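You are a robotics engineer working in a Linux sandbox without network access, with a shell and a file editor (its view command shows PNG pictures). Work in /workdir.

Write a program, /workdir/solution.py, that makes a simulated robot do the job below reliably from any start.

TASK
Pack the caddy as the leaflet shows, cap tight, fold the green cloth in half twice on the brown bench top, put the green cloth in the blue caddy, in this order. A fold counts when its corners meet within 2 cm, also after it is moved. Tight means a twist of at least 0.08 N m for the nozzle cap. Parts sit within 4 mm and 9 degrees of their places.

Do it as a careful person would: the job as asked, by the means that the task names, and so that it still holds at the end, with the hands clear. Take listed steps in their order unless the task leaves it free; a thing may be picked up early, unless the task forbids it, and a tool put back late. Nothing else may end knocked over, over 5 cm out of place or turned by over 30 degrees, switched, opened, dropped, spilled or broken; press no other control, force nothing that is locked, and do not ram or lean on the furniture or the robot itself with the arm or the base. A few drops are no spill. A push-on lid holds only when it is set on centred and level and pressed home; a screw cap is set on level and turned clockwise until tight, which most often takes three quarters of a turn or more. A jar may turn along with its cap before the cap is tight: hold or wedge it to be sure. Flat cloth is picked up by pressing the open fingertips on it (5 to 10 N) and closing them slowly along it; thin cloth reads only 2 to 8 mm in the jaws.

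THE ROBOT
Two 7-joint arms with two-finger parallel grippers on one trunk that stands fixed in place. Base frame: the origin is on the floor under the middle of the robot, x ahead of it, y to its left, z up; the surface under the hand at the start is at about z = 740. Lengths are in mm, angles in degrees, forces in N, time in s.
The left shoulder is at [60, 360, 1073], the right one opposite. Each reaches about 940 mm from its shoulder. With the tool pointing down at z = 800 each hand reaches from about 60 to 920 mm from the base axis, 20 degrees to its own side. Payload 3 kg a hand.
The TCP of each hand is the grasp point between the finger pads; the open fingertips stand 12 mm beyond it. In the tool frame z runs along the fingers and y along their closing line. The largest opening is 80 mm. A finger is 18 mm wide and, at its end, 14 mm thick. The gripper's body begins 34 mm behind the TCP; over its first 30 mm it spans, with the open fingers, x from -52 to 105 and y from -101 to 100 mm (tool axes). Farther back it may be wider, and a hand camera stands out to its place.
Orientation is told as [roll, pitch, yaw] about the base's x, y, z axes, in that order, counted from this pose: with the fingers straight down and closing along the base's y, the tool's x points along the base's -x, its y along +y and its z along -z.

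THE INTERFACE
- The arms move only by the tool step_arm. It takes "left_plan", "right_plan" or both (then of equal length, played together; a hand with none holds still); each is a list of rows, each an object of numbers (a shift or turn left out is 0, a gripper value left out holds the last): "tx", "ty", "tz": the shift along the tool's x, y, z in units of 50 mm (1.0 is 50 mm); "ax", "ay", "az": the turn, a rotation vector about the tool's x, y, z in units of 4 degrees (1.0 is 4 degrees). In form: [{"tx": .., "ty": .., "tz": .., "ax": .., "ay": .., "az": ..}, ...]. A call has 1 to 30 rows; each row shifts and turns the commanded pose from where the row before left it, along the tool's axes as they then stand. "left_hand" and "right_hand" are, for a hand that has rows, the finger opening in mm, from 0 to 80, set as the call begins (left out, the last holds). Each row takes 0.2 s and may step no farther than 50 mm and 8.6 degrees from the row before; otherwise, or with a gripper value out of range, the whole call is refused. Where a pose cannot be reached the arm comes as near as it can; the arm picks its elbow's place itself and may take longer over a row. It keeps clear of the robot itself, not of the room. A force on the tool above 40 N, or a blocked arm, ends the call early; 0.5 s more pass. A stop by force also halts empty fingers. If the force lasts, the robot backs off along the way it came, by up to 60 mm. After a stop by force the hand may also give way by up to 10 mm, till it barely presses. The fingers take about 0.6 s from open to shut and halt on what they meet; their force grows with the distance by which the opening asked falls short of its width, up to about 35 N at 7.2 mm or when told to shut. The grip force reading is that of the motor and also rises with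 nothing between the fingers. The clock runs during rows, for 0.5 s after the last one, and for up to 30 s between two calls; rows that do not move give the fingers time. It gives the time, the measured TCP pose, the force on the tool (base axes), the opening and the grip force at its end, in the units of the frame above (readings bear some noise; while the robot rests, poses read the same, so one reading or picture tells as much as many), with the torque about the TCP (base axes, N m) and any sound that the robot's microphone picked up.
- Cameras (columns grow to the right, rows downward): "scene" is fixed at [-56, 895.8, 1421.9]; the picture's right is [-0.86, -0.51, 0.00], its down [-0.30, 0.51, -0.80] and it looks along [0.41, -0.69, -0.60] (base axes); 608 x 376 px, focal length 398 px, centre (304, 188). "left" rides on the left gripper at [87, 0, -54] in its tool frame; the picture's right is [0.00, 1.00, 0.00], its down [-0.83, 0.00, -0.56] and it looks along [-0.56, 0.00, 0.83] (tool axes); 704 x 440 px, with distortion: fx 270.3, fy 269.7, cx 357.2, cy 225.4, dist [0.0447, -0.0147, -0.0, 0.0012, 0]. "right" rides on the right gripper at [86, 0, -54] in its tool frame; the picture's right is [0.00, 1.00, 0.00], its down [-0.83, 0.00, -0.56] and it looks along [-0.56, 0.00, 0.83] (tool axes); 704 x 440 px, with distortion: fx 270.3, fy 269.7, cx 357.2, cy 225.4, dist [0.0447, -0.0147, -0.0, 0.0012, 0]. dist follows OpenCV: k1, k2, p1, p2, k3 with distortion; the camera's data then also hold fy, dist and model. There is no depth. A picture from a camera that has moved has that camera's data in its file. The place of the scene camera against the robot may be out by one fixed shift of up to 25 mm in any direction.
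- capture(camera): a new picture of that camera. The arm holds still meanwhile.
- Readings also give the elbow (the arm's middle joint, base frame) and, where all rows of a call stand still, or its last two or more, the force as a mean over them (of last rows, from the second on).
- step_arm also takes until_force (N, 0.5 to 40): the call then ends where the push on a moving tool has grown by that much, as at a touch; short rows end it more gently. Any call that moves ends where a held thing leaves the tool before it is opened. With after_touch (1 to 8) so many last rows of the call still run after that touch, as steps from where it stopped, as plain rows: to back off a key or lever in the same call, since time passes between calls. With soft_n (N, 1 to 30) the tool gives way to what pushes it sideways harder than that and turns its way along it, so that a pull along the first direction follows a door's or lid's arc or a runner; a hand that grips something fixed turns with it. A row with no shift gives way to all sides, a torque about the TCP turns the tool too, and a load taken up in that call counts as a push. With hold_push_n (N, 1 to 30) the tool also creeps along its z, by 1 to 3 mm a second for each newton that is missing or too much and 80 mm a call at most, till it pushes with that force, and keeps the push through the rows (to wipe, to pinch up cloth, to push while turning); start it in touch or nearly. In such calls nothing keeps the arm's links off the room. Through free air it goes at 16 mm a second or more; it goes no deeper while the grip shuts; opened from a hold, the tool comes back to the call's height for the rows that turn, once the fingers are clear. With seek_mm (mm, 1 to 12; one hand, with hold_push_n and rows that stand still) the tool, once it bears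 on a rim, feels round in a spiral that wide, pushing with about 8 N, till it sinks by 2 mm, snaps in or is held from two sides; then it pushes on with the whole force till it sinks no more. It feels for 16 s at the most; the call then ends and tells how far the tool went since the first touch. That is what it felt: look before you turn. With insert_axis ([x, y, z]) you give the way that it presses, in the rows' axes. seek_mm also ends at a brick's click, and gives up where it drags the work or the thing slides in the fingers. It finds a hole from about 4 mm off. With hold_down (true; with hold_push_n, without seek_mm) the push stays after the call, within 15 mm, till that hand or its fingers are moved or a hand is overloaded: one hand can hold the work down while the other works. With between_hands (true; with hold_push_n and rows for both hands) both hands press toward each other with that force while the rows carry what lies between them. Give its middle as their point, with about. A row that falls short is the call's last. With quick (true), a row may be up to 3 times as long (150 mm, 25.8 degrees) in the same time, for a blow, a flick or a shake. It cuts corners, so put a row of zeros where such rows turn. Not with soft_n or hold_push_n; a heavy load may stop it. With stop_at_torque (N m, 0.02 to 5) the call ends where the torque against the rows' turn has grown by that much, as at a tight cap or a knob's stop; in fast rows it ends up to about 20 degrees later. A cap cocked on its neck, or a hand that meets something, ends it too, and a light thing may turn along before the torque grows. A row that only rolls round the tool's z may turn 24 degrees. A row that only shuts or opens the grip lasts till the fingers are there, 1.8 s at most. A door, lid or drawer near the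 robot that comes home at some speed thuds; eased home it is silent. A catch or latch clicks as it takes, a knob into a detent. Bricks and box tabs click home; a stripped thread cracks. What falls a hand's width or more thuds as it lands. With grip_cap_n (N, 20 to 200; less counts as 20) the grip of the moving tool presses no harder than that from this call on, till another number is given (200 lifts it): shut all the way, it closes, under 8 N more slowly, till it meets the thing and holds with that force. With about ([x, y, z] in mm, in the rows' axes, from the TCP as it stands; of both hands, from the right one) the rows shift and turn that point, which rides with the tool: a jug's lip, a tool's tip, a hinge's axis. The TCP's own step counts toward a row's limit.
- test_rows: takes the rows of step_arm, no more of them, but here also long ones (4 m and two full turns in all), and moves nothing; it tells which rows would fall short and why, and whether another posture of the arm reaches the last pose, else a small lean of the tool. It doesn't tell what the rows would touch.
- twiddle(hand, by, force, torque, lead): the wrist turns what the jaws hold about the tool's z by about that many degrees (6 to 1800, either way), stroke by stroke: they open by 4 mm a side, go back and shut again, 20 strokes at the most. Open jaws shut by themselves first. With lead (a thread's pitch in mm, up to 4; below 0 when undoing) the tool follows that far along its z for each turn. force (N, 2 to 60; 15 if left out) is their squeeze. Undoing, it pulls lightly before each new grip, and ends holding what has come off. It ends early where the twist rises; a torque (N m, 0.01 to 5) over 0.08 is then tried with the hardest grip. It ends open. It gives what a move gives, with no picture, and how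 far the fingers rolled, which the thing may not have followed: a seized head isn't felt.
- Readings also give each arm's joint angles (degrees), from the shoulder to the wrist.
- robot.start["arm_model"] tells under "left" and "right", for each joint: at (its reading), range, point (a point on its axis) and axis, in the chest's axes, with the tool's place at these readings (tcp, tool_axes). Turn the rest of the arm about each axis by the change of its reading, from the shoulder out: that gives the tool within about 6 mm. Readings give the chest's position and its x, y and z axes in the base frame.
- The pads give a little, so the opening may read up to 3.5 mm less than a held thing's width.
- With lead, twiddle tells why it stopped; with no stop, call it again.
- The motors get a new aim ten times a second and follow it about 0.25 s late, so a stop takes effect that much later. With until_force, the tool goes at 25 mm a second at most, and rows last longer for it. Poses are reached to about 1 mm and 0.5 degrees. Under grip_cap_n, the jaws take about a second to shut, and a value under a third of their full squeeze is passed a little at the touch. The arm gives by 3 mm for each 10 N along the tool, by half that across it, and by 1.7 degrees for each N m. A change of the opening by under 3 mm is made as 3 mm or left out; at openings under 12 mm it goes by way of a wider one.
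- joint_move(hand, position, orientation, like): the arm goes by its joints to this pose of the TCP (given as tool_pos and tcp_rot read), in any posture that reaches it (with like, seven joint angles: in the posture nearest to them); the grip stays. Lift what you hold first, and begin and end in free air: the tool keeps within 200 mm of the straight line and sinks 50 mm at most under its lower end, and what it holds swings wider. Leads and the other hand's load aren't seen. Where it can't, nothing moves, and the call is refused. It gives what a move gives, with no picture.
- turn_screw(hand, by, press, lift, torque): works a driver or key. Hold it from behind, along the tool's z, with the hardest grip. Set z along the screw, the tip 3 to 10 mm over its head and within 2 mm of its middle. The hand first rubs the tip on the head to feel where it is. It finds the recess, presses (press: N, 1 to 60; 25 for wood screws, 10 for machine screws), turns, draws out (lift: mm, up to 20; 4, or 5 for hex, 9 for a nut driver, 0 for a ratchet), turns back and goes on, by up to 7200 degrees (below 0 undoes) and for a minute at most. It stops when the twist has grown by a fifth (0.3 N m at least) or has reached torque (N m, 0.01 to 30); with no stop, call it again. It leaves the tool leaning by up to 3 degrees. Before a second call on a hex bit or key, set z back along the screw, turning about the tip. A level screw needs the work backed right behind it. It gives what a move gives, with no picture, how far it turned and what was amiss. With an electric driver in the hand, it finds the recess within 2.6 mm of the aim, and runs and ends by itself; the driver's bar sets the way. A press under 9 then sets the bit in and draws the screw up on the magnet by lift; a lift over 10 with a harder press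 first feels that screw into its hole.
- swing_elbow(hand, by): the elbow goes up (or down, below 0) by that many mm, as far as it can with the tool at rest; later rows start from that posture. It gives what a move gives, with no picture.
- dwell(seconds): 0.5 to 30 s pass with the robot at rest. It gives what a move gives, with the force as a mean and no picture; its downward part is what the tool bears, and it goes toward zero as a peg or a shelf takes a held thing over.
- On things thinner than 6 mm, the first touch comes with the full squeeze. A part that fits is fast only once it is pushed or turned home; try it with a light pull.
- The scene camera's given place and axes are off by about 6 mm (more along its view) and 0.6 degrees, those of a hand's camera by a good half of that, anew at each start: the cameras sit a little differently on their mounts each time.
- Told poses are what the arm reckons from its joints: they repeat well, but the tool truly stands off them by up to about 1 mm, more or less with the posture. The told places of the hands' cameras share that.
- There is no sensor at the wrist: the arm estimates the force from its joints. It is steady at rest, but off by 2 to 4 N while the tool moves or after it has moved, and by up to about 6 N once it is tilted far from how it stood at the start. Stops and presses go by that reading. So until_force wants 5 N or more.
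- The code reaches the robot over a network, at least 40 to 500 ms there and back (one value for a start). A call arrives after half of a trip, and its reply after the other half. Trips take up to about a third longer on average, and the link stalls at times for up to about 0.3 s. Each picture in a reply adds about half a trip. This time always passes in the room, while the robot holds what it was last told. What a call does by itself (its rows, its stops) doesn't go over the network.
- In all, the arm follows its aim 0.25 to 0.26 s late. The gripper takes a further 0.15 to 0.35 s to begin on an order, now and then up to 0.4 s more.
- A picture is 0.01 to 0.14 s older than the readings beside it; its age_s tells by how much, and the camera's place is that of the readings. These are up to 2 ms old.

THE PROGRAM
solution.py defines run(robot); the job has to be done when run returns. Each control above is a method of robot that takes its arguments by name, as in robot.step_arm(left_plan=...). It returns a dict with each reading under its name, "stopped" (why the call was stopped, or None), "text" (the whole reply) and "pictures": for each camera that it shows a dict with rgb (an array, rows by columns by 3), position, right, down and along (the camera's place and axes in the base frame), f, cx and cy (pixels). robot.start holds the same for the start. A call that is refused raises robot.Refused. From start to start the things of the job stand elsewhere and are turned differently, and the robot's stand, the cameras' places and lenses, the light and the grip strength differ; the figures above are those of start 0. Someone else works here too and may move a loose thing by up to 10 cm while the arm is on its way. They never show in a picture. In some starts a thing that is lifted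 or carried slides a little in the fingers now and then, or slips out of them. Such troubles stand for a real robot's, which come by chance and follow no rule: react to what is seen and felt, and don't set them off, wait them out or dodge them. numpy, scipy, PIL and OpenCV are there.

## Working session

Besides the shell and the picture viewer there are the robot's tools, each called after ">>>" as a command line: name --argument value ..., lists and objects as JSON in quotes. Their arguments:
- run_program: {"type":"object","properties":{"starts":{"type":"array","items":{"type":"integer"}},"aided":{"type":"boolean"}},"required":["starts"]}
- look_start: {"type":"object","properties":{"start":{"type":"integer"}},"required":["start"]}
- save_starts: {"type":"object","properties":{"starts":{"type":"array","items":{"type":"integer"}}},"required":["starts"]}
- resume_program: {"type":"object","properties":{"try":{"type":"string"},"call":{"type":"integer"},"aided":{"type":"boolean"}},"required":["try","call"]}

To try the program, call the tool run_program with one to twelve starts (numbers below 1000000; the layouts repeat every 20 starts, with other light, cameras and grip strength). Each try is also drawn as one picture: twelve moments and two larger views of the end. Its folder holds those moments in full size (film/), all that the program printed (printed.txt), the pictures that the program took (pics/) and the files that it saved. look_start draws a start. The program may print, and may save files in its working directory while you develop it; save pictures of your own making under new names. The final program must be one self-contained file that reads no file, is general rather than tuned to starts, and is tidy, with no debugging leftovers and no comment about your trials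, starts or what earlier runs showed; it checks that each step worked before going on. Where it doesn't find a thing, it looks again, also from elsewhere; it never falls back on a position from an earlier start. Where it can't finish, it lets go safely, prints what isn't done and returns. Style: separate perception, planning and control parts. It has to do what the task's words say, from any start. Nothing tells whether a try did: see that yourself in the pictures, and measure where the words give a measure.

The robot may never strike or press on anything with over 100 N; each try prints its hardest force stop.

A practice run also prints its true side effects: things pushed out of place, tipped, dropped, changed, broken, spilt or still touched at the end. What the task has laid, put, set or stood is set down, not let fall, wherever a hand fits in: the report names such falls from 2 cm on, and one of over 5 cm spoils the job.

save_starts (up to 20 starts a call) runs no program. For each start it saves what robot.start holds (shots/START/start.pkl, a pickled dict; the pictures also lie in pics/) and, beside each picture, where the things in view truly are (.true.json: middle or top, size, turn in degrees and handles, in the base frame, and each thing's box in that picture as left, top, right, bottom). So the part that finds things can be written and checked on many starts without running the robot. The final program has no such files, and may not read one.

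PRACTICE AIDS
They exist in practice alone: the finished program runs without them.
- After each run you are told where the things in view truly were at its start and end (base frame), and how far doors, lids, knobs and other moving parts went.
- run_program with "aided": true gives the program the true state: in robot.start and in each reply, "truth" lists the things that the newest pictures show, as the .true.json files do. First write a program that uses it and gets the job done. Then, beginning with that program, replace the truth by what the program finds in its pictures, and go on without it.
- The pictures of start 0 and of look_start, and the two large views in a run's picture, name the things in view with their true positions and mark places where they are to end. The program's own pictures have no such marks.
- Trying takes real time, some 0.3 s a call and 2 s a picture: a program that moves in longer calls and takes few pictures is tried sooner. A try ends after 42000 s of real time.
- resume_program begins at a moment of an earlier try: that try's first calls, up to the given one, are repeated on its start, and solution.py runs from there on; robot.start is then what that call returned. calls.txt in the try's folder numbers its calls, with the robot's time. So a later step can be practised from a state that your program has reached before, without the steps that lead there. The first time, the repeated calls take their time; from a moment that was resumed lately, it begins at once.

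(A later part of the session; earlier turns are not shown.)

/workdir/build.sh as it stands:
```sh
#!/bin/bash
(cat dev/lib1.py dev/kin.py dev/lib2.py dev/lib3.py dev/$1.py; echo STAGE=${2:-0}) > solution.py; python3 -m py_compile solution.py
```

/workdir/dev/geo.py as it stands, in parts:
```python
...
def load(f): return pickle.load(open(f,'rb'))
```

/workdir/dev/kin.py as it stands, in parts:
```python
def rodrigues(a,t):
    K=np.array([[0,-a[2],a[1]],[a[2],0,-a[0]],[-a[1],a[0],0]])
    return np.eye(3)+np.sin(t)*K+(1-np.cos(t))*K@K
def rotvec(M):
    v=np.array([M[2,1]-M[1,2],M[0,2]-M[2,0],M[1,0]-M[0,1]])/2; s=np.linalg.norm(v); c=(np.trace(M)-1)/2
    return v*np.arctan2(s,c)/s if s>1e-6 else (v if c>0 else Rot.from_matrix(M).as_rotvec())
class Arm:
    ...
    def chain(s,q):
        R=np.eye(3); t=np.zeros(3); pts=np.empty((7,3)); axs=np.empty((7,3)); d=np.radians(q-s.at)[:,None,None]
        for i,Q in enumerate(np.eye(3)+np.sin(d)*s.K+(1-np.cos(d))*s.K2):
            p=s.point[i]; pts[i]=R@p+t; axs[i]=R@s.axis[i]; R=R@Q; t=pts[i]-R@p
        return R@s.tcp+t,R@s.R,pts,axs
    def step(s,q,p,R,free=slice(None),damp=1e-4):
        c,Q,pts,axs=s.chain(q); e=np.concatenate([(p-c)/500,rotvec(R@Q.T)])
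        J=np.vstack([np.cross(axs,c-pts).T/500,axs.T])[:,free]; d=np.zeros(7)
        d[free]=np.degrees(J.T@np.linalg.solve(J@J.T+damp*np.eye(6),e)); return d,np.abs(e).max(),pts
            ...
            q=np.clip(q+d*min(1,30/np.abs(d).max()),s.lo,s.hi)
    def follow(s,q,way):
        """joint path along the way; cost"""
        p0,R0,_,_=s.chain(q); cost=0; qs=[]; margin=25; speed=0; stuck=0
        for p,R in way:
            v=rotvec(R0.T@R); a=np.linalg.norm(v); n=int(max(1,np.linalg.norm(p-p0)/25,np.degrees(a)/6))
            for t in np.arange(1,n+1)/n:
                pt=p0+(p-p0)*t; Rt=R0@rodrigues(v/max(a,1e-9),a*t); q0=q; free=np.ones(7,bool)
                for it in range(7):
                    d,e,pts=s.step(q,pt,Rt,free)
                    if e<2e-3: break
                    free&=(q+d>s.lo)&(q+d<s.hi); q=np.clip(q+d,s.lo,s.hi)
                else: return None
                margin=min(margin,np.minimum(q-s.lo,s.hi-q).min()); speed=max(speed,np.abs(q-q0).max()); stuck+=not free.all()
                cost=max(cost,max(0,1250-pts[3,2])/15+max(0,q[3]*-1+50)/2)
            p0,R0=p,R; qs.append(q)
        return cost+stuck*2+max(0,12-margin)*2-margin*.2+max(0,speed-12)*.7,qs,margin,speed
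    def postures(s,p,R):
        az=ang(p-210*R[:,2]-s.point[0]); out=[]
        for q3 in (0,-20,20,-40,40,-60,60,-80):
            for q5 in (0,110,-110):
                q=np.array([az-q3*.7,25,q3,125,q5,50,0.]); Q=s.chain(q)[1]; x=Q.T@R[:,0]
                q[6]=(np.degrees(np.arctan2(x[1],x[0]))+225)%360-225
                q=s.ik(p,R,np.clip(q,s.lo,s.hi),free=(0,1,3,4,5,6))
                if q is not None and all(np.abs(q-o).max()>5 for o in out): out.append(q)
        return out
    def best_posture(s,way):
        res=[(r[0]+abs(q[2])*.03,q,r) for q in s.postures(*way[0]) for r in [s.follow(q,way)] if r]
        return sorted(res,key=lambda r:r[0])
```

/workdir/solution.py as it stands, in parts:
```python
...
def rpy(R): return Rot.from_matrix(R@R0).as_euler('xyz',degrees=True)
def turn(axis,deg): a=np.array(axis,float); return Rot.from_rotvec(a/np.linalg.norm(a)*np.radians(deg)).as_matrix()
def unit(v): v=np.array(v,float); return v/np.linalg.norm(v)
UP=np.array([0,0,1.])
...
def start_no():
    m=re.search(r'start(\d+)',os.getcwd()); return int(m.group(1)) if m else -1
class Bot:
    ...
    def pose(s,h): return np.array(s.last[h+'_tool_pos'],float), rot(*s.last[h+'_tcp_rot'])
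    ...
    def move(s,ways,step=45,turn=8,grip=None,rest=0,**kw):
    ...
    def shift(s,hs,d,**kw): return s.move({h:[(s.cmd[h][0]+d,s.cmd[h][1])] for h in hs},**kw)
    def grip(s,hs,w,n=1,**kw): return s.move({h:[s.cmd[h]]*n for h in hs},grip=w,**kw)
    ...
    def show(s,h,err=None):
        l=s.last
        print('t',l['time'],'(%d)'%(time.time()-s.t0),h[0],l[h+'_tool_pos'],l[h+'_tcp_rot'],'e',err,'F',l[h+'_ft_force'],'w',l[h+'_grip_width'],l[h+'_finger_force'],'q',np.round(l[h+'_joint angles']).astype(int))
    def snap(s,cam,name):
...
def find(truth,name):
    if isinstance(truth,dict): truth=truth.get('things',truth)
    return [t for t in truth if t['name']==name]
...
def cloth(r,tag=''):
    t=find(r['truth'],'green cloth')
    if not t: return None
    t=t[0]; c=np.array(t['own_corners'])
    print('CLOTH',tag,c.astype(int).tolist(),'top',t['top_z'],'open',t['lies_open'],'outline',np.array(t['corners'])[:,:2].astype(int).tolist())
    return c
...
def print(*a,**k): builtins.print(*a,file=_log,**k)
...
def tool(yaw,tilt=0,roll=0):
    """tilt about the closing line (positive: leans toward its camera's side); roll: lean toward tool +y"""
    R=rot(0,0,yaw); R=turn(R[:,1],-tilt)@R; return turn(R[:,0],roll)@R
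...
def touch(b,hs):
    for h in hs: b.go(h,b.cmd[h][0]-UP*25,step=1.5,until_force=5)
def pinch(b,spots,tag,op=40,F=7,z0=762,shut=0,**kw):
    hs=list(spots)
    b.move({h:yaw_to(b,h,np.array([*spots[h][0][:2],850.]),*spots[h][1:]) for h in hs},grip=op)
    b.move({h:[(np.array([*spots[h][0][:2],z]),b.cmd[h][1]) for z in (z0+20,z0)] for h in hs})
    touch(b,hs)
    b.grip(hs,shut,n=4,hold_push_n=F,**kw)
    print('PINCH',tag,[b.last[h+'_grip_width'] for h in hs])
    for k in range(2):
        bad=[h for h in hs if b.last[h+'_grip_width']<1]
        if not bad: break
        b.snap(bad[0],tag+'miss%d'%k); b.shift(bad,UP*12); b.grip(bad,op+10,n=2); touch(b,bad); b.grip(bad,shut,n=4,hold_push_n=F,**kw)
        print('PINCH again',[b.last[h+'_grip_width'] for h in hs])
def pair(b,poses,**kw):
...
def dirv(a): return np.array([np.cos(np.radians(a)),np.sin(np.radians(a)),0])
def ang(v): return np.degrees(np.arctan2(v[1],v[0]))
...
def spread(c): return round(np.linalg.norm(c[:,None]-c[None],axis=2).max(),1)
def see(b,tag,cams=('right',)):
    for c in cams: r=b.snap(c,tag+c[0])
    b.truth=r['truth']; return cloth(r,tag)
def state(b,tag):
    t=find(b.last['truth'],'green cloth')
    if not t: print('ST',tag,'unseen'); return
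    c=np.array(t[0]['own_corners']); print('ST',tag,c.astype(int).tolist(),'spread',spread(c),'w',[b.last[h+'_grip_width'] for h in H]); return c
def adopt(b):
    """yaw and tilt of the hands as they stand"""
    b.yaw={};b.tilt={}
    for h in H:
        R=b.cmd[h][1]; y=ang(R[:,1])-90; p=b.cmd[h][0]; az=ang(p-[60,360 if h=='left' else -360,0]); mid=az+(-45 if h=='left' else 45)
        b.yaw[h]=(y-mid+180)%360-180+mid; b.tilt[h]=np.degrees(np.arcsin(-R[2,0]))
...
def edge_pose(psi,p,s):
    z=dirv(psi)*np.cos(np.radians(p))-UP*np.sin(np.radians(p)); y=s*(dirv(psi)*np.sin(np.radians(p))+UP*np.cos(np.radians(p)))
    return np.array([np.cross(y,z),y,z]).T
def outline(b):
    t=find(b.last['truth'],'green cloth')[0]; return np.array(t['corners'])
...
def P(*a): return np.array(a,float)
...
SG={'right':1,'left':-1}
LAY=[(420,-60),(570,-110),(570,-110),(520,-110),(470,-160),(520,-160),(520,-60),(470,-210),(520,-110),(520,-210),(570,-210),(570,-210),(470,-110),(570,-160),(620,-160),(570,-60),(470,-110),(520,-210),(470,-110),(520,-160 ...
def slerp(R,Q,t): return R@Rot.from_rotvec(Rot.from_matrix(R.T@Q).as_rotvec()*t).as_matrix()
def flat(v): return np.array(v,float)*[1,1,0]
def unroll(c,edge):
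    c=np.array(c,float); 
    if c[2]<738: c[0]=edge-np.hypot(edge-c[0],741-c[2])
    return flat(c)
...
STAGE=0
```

```bash
cd /workdir
python3 - <<'E'
s=open('dev/kin.py').read()
a=s.index("    def follow"); b=s.index("    def postures")
s=s[:a]+'''    def bones(s,q):
        c,R,pts,ax=s.chain(q); t=np.linspace(0,1,5)[:,None]; k=[pts[0]-UP*300,pts[0],pts[3],pts[4]]
        return np.vstack([a+(b-a)*t[:-1] for a,b in zip(k,k[1:])]+[pts[4],c-R[:,2]*207,c-R[:,2]*140])
    def follow(s,q,way):
        """joint path along the way; cost"""
        p0,R0,_,_=s.chain(q); cost=0; qs=[]; margin=25; speed=0; stuck=0
        for p,R in way:
            v=rotvec(R0.T@R); a=np.linalg.norm(v); n=int(max(1,np.linalg.norm(p-p0)/25,np.degrees(a)/6))
            for t in np.arange(1,n+1)/n:
                pt=p0+(p-p0)*t; Rt=R0@rodrigues(v/max(a,1e-9),a*t); q0=q; free=np.ones(7,bool)
                if np.linalg.norm((pt+Rt@[100,0,-68]-s.point[0])[:2])<113: return None
                for it in range(7):
                    d,e,pts=s.step(q,pt,Rt,free)
                    if e<2e-3: break
                    free&=(q+d>s.lo)&(q+d<s.hi); q=np.clip(q+d,s.lo,s.hi)
                else: return None
                margin=min(margin,np.minimum(q-s.lo,s.hi-q).min()); speed=max(speed,np.abs(q-q0).max()); stuck+=not free.all()
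                cost=max(cost,max(0,1200-pts[3,2])/15+max(0,q[3]*-1+50)/2)
            p0,R0=p,R; qs.append(q)
        return cost+stuck*2+max(0,12-margin)*2-margin*.2+max(0,speed-12)*.7,qs,margin,speed
'''+s[b:]+'''def gap(A,B): return np.linalg.norm(A[...,:,None,:]-B[...,None,:,:],axis=-1).min()
def best_pair(arm,ways):
    opt={}
    for h in ('right','left'):
        opt[h]=[(c,q,np.array([arm[h].bones(k) for k in r[1]])) for c,q,r in arm[h].best_posture(ways[h])]
        if not opt[h]: return 999,None,0
    return min(((a[0]+b[0]+max(0,190-g)/2+500*(g<135),{'left':a[1],'right':b[1]},g) for a in opt['left'] for b in opt['right'] for g in [gap(a[2],b[2])]),key=lambda r:r[0])
'''
open('dev/kin.py','w').write(s)
E
cat > dev/e27.py <<'E'
SH={'left':P(60,360,0),'right':P(60,-360,0)}
def enter(b,h,way,q=None):
    if q is None:
        r=b.arm[h].best_posture(way) or b.arm[h].best_posture(way[:1]); q=r[0][1]; print('plan',h,round(r[0][0],1),q.round().astype(int),'->',r[0][2][1][-1].round().astype(int))
    p,R=way[0]
    for k in range(3):
        try: b.last=b.r.joint_move(hand=h,position=p.tolist(),orientation=rpy(R).tolist(),like=q.tolist()); break
        except b.r.Refused as e:
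            print('REFUSED',e)
            if k==2: raise SystemExit
            c,Q,_,_=b.arm[h].chain(q*.6+.4*np.array(b.last[h+'_joint angles'])); c[2]=max(c[2],950)
            try: b.last=b.r.joint_move(hand=h,position=c.tolist(),orientation=rpy(Q).tolist(),like=(q*.6+.4*np.array(b.last[h+'_joint angles'])).tolist())
            except b.r.Refused as e: print('REFUSED mid',e)
    b.cmd[h]=b.pose(h); b.show(h,b.cmd[h][0]-p)
def park(b,h): enter(b,h,[(P(480,560,1000) if h=='left' else P(480,-120,1000),tool(0))])
def spin(b,s,e,T,y0,over=0):
    h='left' if min(np.linalg.norm(flat(v)-SH['left']) for v in (s,e))>=400 else 'right'
    o='left' if h=='right' else 'right'
    if b.cmd[o][0][2]<990: park(b,o)
    mid=ang(s-SH[h])+(-45 if h=='left' else 45); y0=(y0+T/2-mid+90)%180-90+mid-T/2
    m=P(min(max(s[0],e[0]),e[0]+55),e[1],0); To=T+np.sign(T)*over; n=int(abs(T)//15+1)
    way=lambda z:[(P(*(s+(m-s)*k/n)[:2],z),tool(y0+To*k/n)) for k in range(1,n+1)]+[(P(e[0],e[1],z),tool(y0+T))]
    enter(b,h,[(P(s[0],s[1],820),tool(y0)),(P(s[0],s[1],764),tool(y0))]+way(756))
    b.move({h:[(P(s[0],s[1],764),tool(y0))]},grip=78)
    touch(b,[h]); z=b.cmd[h][0][2]
    b.move({h:[b.cmd[h]]*2+way(z)},step=14,hold_push_n=6)
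    b.shift([h],UP*130); return h
def edge_way(edge,y,h,z=747):
    R=edge_pose(81*SG[h],20,SG[h]); x=edge-18
    return [(P(x,y-SG[h]*66,842),R),(P(x,y-SG[h]*62,z),R),(P(x,y,z),R)]
def fold_way(p0,R,h,pull,L):
    R1=tool(-90*SG[h],-45); R3=turn([0,1,0],-10)@R1
    return [(p0+[dx-pull,-SG[h]*3*k,dz],slerp(R,R1,k)) for dx,dz,k in [(0,82,0),(35,88,.3),(95,95,1),(L*.45,115,1),(L-110,55,1),(L-50,18,1)]]+[(p0+[L-pull,0,18],R3),(p0+[L-50-pull,0,130],R3)]
def carry_way(p0,R,h,cx,y2):
    R1=tool(-90*SG[h],-45); R2=tool(-90*SG[h],-32 if h=='right' else -45)
    return [(p0+[dx,-SG[h]*3*k,dz],slerp(R,R1,k)) for dx,dz,k in [(0,82,0),(35,90,.3),(100,130,1),(160,245,1)]]+[(P(cx+x,y2,z),R2) for x,z in [(95,997),(108,951),(85,926),(25,860),(-30,802),(-55,778),(-95,778),(-100,810),(-40,900)]]
def choose(b,cx,cy,kind,W,L=0):
    best=None
    for yl in range(int(max(cy+230+W,250)),int(cy+560),15):
        for pull in ((0,35,70) if kind=='fold' and cx>500 else (0,)):
            w={h:edge_way(cx-175,yl-22 if h=='left' else yl-W+22,h) for h in H}
            c=pull*.05+best_pair(b.arm,{h:w[h]+(fold_way(*w[h][-1],h,pull,L) if kind=='fold' else carry_way(*w[h][-1],h,cx,cy+47-SG[h]*61)) for h in H})[0]
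            if best is None or c<best[0]: best=c,yl,pull
        if yl>best[1]+45 and best[0]<900: break
    print('CHOOSE',kind,best); return best[1:]
def clamp3(b,r,l,edge,tag,rest,z=747,deep=22):
    w={h:edge_way(edge,c[1]+SG[h]*deep,h,z) for h,c in (('right',r),('left',l))}
    c,q,g=best_pair(b.arm,{h:w[h]+rest(*w[h][-1],h) for h in H}); print('pair',c,q,g)
    if q is None: c,q,g=best_pair(b.arm,w); print('pair',c,q,g)
    for h in ('right','left'): enter(b,h,w[h],q[h])
    b.move({h:[w[h][1]] for h in H},grip=80,step=16)
    b.move({h:[w[h][2]] for h in H},step=20); see(b,tag+'0',H); b.grip(H,0,n=4)
    print('CLAMP',[b.last[h+'_grip_width'] for h in H]); see(b,tag+'1',H)
    if min(b.last[h+'_grip_width'] for h in H)<1: raise SystemExit
    return {h:rest(*w[h][-1],h) for h in H}
def fold1_ways(pts,R,u,mid,head,out,L):
    """pts: pinch points; u: direction right->left; crease ends at mid along head"""
    W=np.linalg.norm(pts['left']-pts['right']); T=turn(UP,head-ang(u)); ax=np.cross(UP,out); w={}
    for h in H:
        e=mid-SG[h]*dirv(head)*W/2-out*10; s=e-out*(L-5)
        w[h]=[(pts[h]+UP*z,R[h]) for z in (850,762,740+L+25)]+[(s+out*d+UP*(740+z),turn(ax,t)@T@R[h]) for d,z,t in [(-25,L+22,0),(15,L-8,0),(L*.5+5,L*.5+8,4),(L-32,47,8),(L-5,25,8)]]+[(e+out*5+UP*875,T@R[h])]
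    return w
def plan_fold1(b,c,cx,cy,B):
    A_,B_,C_,D_=map(flat,c); o=(A_+B_+C_+D_)/4; best=None
    u=(C_+D_-A_-B_)/2 if B else (A_+D_-B_-C_)/2; hw=np.linalg.norm(u)/2-20; u=unit(u); pts={h:o-SG[h]*u*hw for h in H}; th=ang(u)
    if B:
        for tr in (-18,0,25):
            for tl in (0,25):
                for xc in {max(cx+35,500),max(cx+35,480)}:
                    w=fold1_ways(pts,{'right':tool(th+180,-tr),'left':tool(th,-tl)},u,P(xc,cy+365,0),0,P(0,1,0),162); r=best_pair(b.arm,w); k=r[0]+(abs(tr)+tl)*.1
                    if best is None or k<best[0]: best=k,r[1],w,(tr,tl,xc,r[2])
    else:
        for tr in (0,18):
            for xa in (max(590,cx+50),570):
                w=fold1_ways(pts,{'right':tool(th,-tr),'left':tool(th)},u,P(xa,cy+360,0),90,P(1,0,0),202); r=best_pair(b.arm,w); k=r[0]+tr*.2+(xa==570)*5
                if best is None or k<best[0]: best=k,r[1],w,(tr,xa,r[2])
    print('PLAN1',round(best[0]),best[1],best[3]); return best[1:3]
def run(robot):
    b=Bot(robot); adopt(b); n=start_no()//20; b.arm={h:Arm(robot.start,h) for h in H}
    cx,cy=LAY[start_no()%20]; edge=cx-175; OV=29; B=n%2==0; W,L=(160,400) if B else (200,320); v=n//2
    own=lambda: np.array(find(b.last['truth'],'green cloth')[0]['own_corners'])
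    near=lambda g: unroll(outline(b)[np.argmin(np.linalg.norm(flat(outline(b))-g,axis=1))],edge)
    if STAGE<2:
        q,w=plan_fold1(b,cloth(robot.start),cx,cy,B)
        for h in H: enter(b,h,w[h],q[h])
        b.move({h:[w[h][1]] for h in H},grip=50); touch(b,H); b.grip(H,0,n=4,hold_push_n=8); print('PINCH',[b.last[h+'_grip_width'] for h in H])
        for k in range(2):
            bad=[h for h in H if b.last[h+'_grip_width']<1]
            if bad: b.shift(bad,UP*12); b.grip(bad,60,n=2); touch(b,bad); b.grip(bad,0,n=4,hold_push_n=8); print('PINCH again',[b.last[h+'_grip_width'] for h in H])
        b.move({h:w[h][2:4] for h in H},step=30,rest=2); b.move({h:w[h][4:8] for h in H},step=20); b.grip(H,60,n=2)
        b.move({h:[(b.cmd[h][0]+UP*30,b.cmd[h][1]),w[h][8]] for h in H})
        c=see(b,'a2',H); print('FOLD1',*((c[1]-c[0],c[2]-c[3]) if B else (c[1]-c[2],c[0]-c[3])))
    yl,pull=choose(b,cx,cy,'fold',W,L)
    side=-1 if B or v%2 else 1
    if STAGE<3:
        A_,B_,C_,D_=map(flat,own()); u=unit(C_+D_-A_-B_ if B else A_+D_-B_-C_); s=(A_+B_+C_+D_)/4+np.cross(u,UP)*(-80 if B else 100)
        if B: h=spin(b,s-u*30,P(edge-OV+170,yl-80,0),-ang(u),ang(u),0)
        else: h=spin(b,s,P(edge-OV+160,yl-100,0),(0 if side>0 else 180)-ang(u),ang(u),5)
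        see(b,'b',[h])
    if STAGE<4:
        c=own(); i=np.argsort(c[:,0]); K=unroll(c[i[:2]].mean(0),edge); E=near(K-[0,side*(W-2),0]); print('EDGE',K-[edge,0,0],E-[edge,0,0],yl,flat(c[i[2:]].mean(0))-K,'droop',c[i[:2],2])
        hk='left' if side>0 else 'right'
        w=clamp3(b,*([E,K][::side]),edge,'c',lambda p,R,h:fold_way(p,R,h,pull,L)); hem=b.cmd[hk][0][0]-own()[i[:2],0].mean(); ins=SG[hk]*(b.cmd[hk][0][1]-own()[i[:2],1].mean()); print('hem',hem,'ins',ins)
        b.move({h:w[h][:5] for h in H},step=22); Wh=b.cmd['left'][0][1]-b.cmd['right'][0][1]; back=hem+[24,18,30][v%3]
        for k in range(2):
            see(b,'d%d'%k,[hk]); K2=flat(own()[i[2:]].mean(0)); E2=near(K2-[0,side*(W-2),0]); u=unit(K2-E2)*side; inw=np.cross(u,UP); th=ang(u)-90; print('far',K2,E2)
            if abs(th)>8: u=P(0,1,0); inw=P(1,0,0); th=0
            R1={h:tool(-90*SG[h]+th,-45) for h in H}
            b.move({h:[(K2-side*u*(ins-3+Wh*(h!=hk))-inw*(back+8*(k==0))+UP*(770 if k==0 else 765),R1[h])] for h in H},step=18,rest=1)
        see(b,'d2',[hk]); b.grip(H,18,n=2); state(b,'open'); R3={h:turn(u,-10)@R1[h] for h in H}
        b.move({h:[(b.cmd[h][0]+inw*50,R3[h]),(b.cmd[h][0]+inw*50+UP*30,R3[h]),(b.cmd[h][0]+UP*130,R3[h])] for h in H},step=15)
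        c=see(b,'d3',[hk]); print('FOLD2',spread(c),(c-c[i[2]])[i].round().tolist())
    if spread(own())>32: return
    yl,pull=choose(b,cx,cy,'carry',160)
    if STAGE<5:
        K=flat(own().mean(0))
        if B: E=near(K+[0,158,0]); u=unit(E-K); s=(K+E)/2-np.cross(u,UP)*100; T=270-ang(u)
        else: N=near(K-[160,0,0]); u=unit(K-N); s=(K+N)/2+np.cross(u,UP)*100*side; T=90*side-ang(u)
        h=spin(b,s,P(edge-OV+100,yl-80,0),T,ang(u),3); see(b,'e',[h])
    sd=1 if B else side
    K=unroll(own().mean(0),edge); E=near(K-[0,158*sd,0]); print('EDGE',E-[edge,0,0],K-[edge,0,0],'spread',spread(own()),'droop',own()[:,2])
    w=clamp3(b,*([E,K][::sd]),edge,'f',lambda p,R,h:carry_way(p,R,h,cx,cy+47-SG[h]*(abs(K-E)[1]-38)/2),z=749); print('spread',spread(own()))
    b.move({h:w[h][:5] for h in H},step=24,rest=2); see(b,'g0',['scene','left'])
    b.move({h:w[h][5:10] for h in H},step=20,rest=1)
    see(b,'g1',['left']); b.grip(['right'],18,n=2); b.grip(['left'],18,n=2)
    b.move({h:w[h][10:] for h in H},step=15)
    c=see(b,'g2',['left']); print('FINAL',spread(c),(c-[cx,cy+35,0]).tolist())
E
./build.sh e27; cat > /tmp/a.py <<'E'
import os; os.chdir('/tmp'); exec(open('/workdir/solution.py').read()); print=builtins.print
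import json
class B: pass
b=B(); s=pickle.load(open('/workdir/shots/7/start.pkl','rb')); b.arm={h:Arm(s,h) for h in H}
for r,l in [([39,33,15,105,-12,43,50],[-61,79,85,125,-84,80,-78]),([15,25,30,110,-17,49,-97],[-70,41,109,156,-51,53,57]),([38,24,9,120,-6,37,40],[-43,75,81,114,-79,77,-80])]: print(gap(b.arm['right'].bones(np.array(r,float)),b.arm['left'].bones(np.array(l,float))))
for k in (0,1,4,7,12,6,15,14,5):
    t=json.load(open('/workdir/shots/%d/pics/000_scene.true.json'%k)); c=np.array(find(t,'green cloth')[0]['own_corners']); t0=time.time()
    print(k,LAY[k]); 
    for B_ in (1,0): plan_fold1(b,c,*LAY[k],B_); choose(b,*LAY[k],'fold',*((160,400) if B_ else (200,320)))
    choose(b,*LAY[k],'carry',160); print(round(time.time()-t0))
E
python3 /tmp/a.py | sed 's/array//g; s/np.float64//g' | cut -c1-220
```

```text
131.45442306090192
173.76172349227724
135.01546364658375
0 (420, -60)
PLAN1 7 {'left': ([-49.8,  49.4,  60. , 111.8, -54.9,  53.5,  31.7]), 'right': ([  71.3,   51.1,    0. ,   73.5,   -0. ,   55.4, -101.6])} (0, 0, 480, (166.752245515763))
CHOOSE fold (999.0, 330, 0)
PLAN1 10 {'left': ([-35. ,   9.1,  20. , 147.2,  -7.6,  24.4,  75.2]), 'right': ([ 53.5,  38.5,   0. ,  96.3,  -0. ,  45.2, -30. ])} (0, 590, (254.63539114944672))
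CHOOSE fold (999.0, 370, 0)
CHOOSE carry (999.0, 330, 0)
9
1 (570, -110)
PLAN1 16 {'left': ([-31.7,  70.7,  60. ,  68.3, -59.5,  71.6,  29.7]), 'right': ([ 62.3,  49. ,   0. ,  81.2, -33.3,  41.2, -97.4])} (25, 0, 605, (167.05967188789475))
CHOOSE fold ((7.684066742337176), 280, 35)
PLAN1 5 {'left': ([ 49.3,  43.8, -60. , 119.8,  52.8,  48.8,  51.1]), 'right': ([ 42.4,  61.2,   0. ,  55. ,  -0. ,  63.8, -51.7])} (0, 620, (229.37437477849838))
CHOOSE fold ((-2.5171216930114864), 320, 0)
CHOOSE carry ((-6.236458982333339), 280, 0)
15
4 (470, -160)
PLAN1 9 {'left': ([-33.9,  61.4,  60. ,  90.5, -58. ,  63.7,  32.9]), 'right': ([  63.7,   43. ,    0. ,   88.1,   -0. ,   48.8, -108.1])} (0, 0, 505, (164.00340294765832))
CHOOSE fold (999.0, 250, 0)
PLAN1 9 {'left': ([ 74.5,  67.6, -80. , 128.5,  77.7,  68.7,  32.7]), 'right': ([ 44.6,  36.4,   0. , 100.1,   0. ,  43.5, -37.8])} (0, 590, (181.74584118689702))
CHOOSE fold ((33.34862198616257), 375, 0)
CHOOSE carry ((59.023781061351315), 370, 0)
12
7 (470, -210)
PLAN1 -6 {'left': ([-15.3,  52.2,  40. ,  85.7, -37.7,  56.1,  37.5]), 'right': ([  58.1,   28.1,    0. ,  114.8,   -0. ,   37.2, -124.1])} (0, 0, 505, (198.8210561993141))
CHOOSE fold (999.0, 250, 0)
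PLAN1 2 {'left': ([ 85.9,  65.5, -80. , 131.4,  77. ,  66.9,  52.3]), 'right': ([ 36.9,  32. ,   0. , 107.8,   0. ,  40.2, -56. ])} (0, 590, (234.1580390595769))
CHOOSE fold (999.0, 250, 0)
CHOOSE carry (999.0, 250, 0)
9
12 (470, -110)
PLAN1 20 {'left': ([ 23.1,  36.7, -20. , 102.6,  17.2,  43.7, -13.4]), 'right': ([  67.6,   56.5,    0. ,   63.6,   -0. ,   59.9, -104.8])} (0, 0, 505, (141.547058987135))
CHOOSE fold (999.0, 280, 0)
PLAN1 10 {'left': ([ 50.7,  31.4, -60. , 134. ,  46.2,  38.7,  38.7]), 'right': ([ 50.3,  44.1,   0. ,  86.1,  -0. ,  49.7, -32.7])} (0, 590, (199.89646663197306))
CHOOSE fold ((36.52260187468307), 395, 0)
CHOOSE carry ((59.023781061351315), 370, 0)
10
6 (520, -60)
PLAN1 999 None (0, 0, 555, 0)
CHOOSE fold ((20.810780606027496), 330, 0)
PLAN1 9 {'left': ([ 44.6,  39.6, -60. , 125.1,  50.9,  45.3,  33.9]), 'right': ([ 50.1,  55.3,   0. ,  65.9,  -0. ,  58.8, -33.2])} (0, 590, (189.0176902460217))
CHOOSE fold ((8.146280763054763), 370, 0)
CHOOSE carry ((7.221632080624373), 330, 0)
12
15 (570, -60)
PLAN1 534 {'left': ([ 4.9, 49.3,  0. , 76.8,  0. , 53.9, -3. ]), 'right': ([ 66.2,  60.6,   0. ,  59.1, -29.1,  56.6, -90.5])} (25, 0, 605, (124.61854711780128))
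CHOOSE fold ((27.78685068280698), 330, 70)
PLAN1 0 {'left': ([ 46.9,  46.6, -60. , 115.9,  53.9,  51.1,  38.9]), 'right': ([ 45.1,  55. ,   0. ,  66.3,  -0. ,  58.6, -37.6])} (0, 620, (201.29723889814437))
CHOOSE fold ((1.1092868363908224), 370, 0)
CHOOSE carry ((-5.037623063383025), 330, 0)
13
14 (620, -160)
PLAN1 999 None (0, 0, 655, 0)
CHOOSE fold ((5.293552770900664), 250, 70)
PLAN1 -5 {'left': ([  1.7,  29.4,   0. , 112.5,   0. ,  38.2,  86.5]), 'right': ([ 35.5,  46.4,   0. ,  82. ,  -0. ,  51.6, -49.4])} (0, 670, (281.80633509076415))
CHOOSE fold ((-3.747386579766557), 270, 0)
CHOOSE carry ((-9.566410710145213), 265, 0)
14
5 (520, -160)
PLAN1 -7 {'left': ([ 5. , 44.4,  0. , 85.7,  0. , 49.9, 19.9]), 'right': ([ 57.6,  33.5,   0. , 109.9, -44.4,  24.2, -98.3])} (25, 0, 555, (199.43585897222823))
CHOOSE fold ((9.005520704757457), 250, 0)
PLAN1 7 {'left': ([ 76.2,  65.8, -80. , 131. ,  77.2,  67.2,  55.6]), 'right': ([ 39.6,  50.5,   0. ,  74.6,  -0. ,  54.9, -66.1])} (0, 590, (221.05272797225672))
CHOOSE fold ((1.606869731754157), 315, 0)
CHOOSE carry ((4.180054835174468), 280, 0)
20
```

```bash
cd /workdir; python3 - <<'E'
s=open('dev/e27.py').read()
s=s.replace("R=edge_pose(81*SG[h],20,SG[h]); x=edge-18","psi=PSI[h]; R=edge_pose(psi*SG[h],20,SG[h]); x=edge-18-2*(psi-81)")
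s=s.replace("def edge_way","PSI={'left':81,'right':81}; YW=[25]\ndef edge_way")
s=s.replace("slerp(R,R1,k)) for dx,dz,k in [(0,82,0),(35,88,.3),(95,95,1),(L*.45,115,1),(L-110,55,1),(L-50,18,1)]]","turn(UP,YW[0]*y*(h=='right'))@slerp(R,R1,k)) for dx,dz,k,y in [(0,82,0,0),(35,88,.3,.7),(95,95,1,1),(L*.45,115,1,.8),(L-110,55,1,.2),(L-50,18,1,0)]]")
s=s.replace("slerp(R,R1,k)) for dx,dz,k in [(0,82,0),(35,90,.3),(100,130,1),(160,245,1)]]","turn(UP,YW[0]*y*(h=='right'))@slerp(R,R1,k)) for dx,dz,k,y in [(0,82,0,0),(35,90,.3,.7),(100,130,1,1),(160,245,1,.8)]]")
open('dev/e27.py','w').write(s)
E
./build.sh e27; cat > /tmp/a.py <<'E'
import os; os.chdir('/tmp'); exec(open('/workdir/solution.py').read()); print=builtins.print
class B: pass
b=B(); s=pickle.load(open('/workdir/shots/7/start.pkl','rb')); b.arm={h:Arm(s,h) for h in H}
h='right'
for cx,cy,ys in ((470,-110,(190,230,260)),(420,-60,(260,300))):
  for psi in (81,84,86):
    for yw in (0,15,30):
        PSI[h]=psi; YW[0]=yw; o=[]
        for y in ys:
            w=edge_way(cx-175,y,h)
            for rest in (fold_way(*w[-1],h,0,320),carry_way(*w[-1],h,cx,cy-14)):
                r=b.arm[h].best_posture(w+rest); o.append('%3d(%3d)'%(r[0][0],r[0][1][2]) if r else '   X    ')
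        print(cx,psi,yw,*o)
E
python3 /tmp/a.py | sed 's/array//g; s/np.float64//g' | cut -c1-220
```

```text
470 81 0  22(  0)  22(  0)  40(-20)  43(-20)    X        X    
470 81 15  20(  0)  19(  0)  27(  0)  24(  0)  33(  0)  28(  0)
470 81 30  18( 20)  16( 20)  24( 20)  21( 20)  29( 20)  24( 20)
470 84 0  13(  0)  13(  0)  25(-20)  23(-20)  32(-20)  28(-20)
470 84 15  11( 20)   9( 20)  17(  0)  14(  0)  21(  0)  17(  0)
470 84 30   8( 20)   7( 20)  15( 20)  12( 20)  19( 20)  14( 20)
470 86 0   7(  0)   7(  0)  20(-20)  18(-20)  24(-20)  21(-20)
470 86 15   5( 20)   3( 20)  12(  0)   9( 20)  15(  0)  11(  0)
470 86 30   2( 20)   1( 20)   8( 20)   5( 20)  12( 20)   8( 20)
420 81 0    X        X        X        X    
420 81 15    X        X        X        X    
420 81 30    X        X        X        X    
420 84 0    X        X        X        X    
420 84 15    X        X        X        X    
420 84 30    X        X        X        X    
420 86 0    X        X        X        X    
420 86 15  33(  0)  30(  0)    X        X    
420 86 30  27( 20)  25( 20)  33( 20)  29( 20)
```

```bash
cd /workdir; sed -i 's/YW=\[25\]/YW=[30]/; s/psi=PSI\[h\];/psi=81 if h=="left" or edge>320 else 82.5 if edge>270 else 86;/' dev/e27.py; sed -i 's/OV=29;/OV=29+3*(edge<270);/' dev/e27.py; ./build.sh e27
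```

```text
(no output)
```

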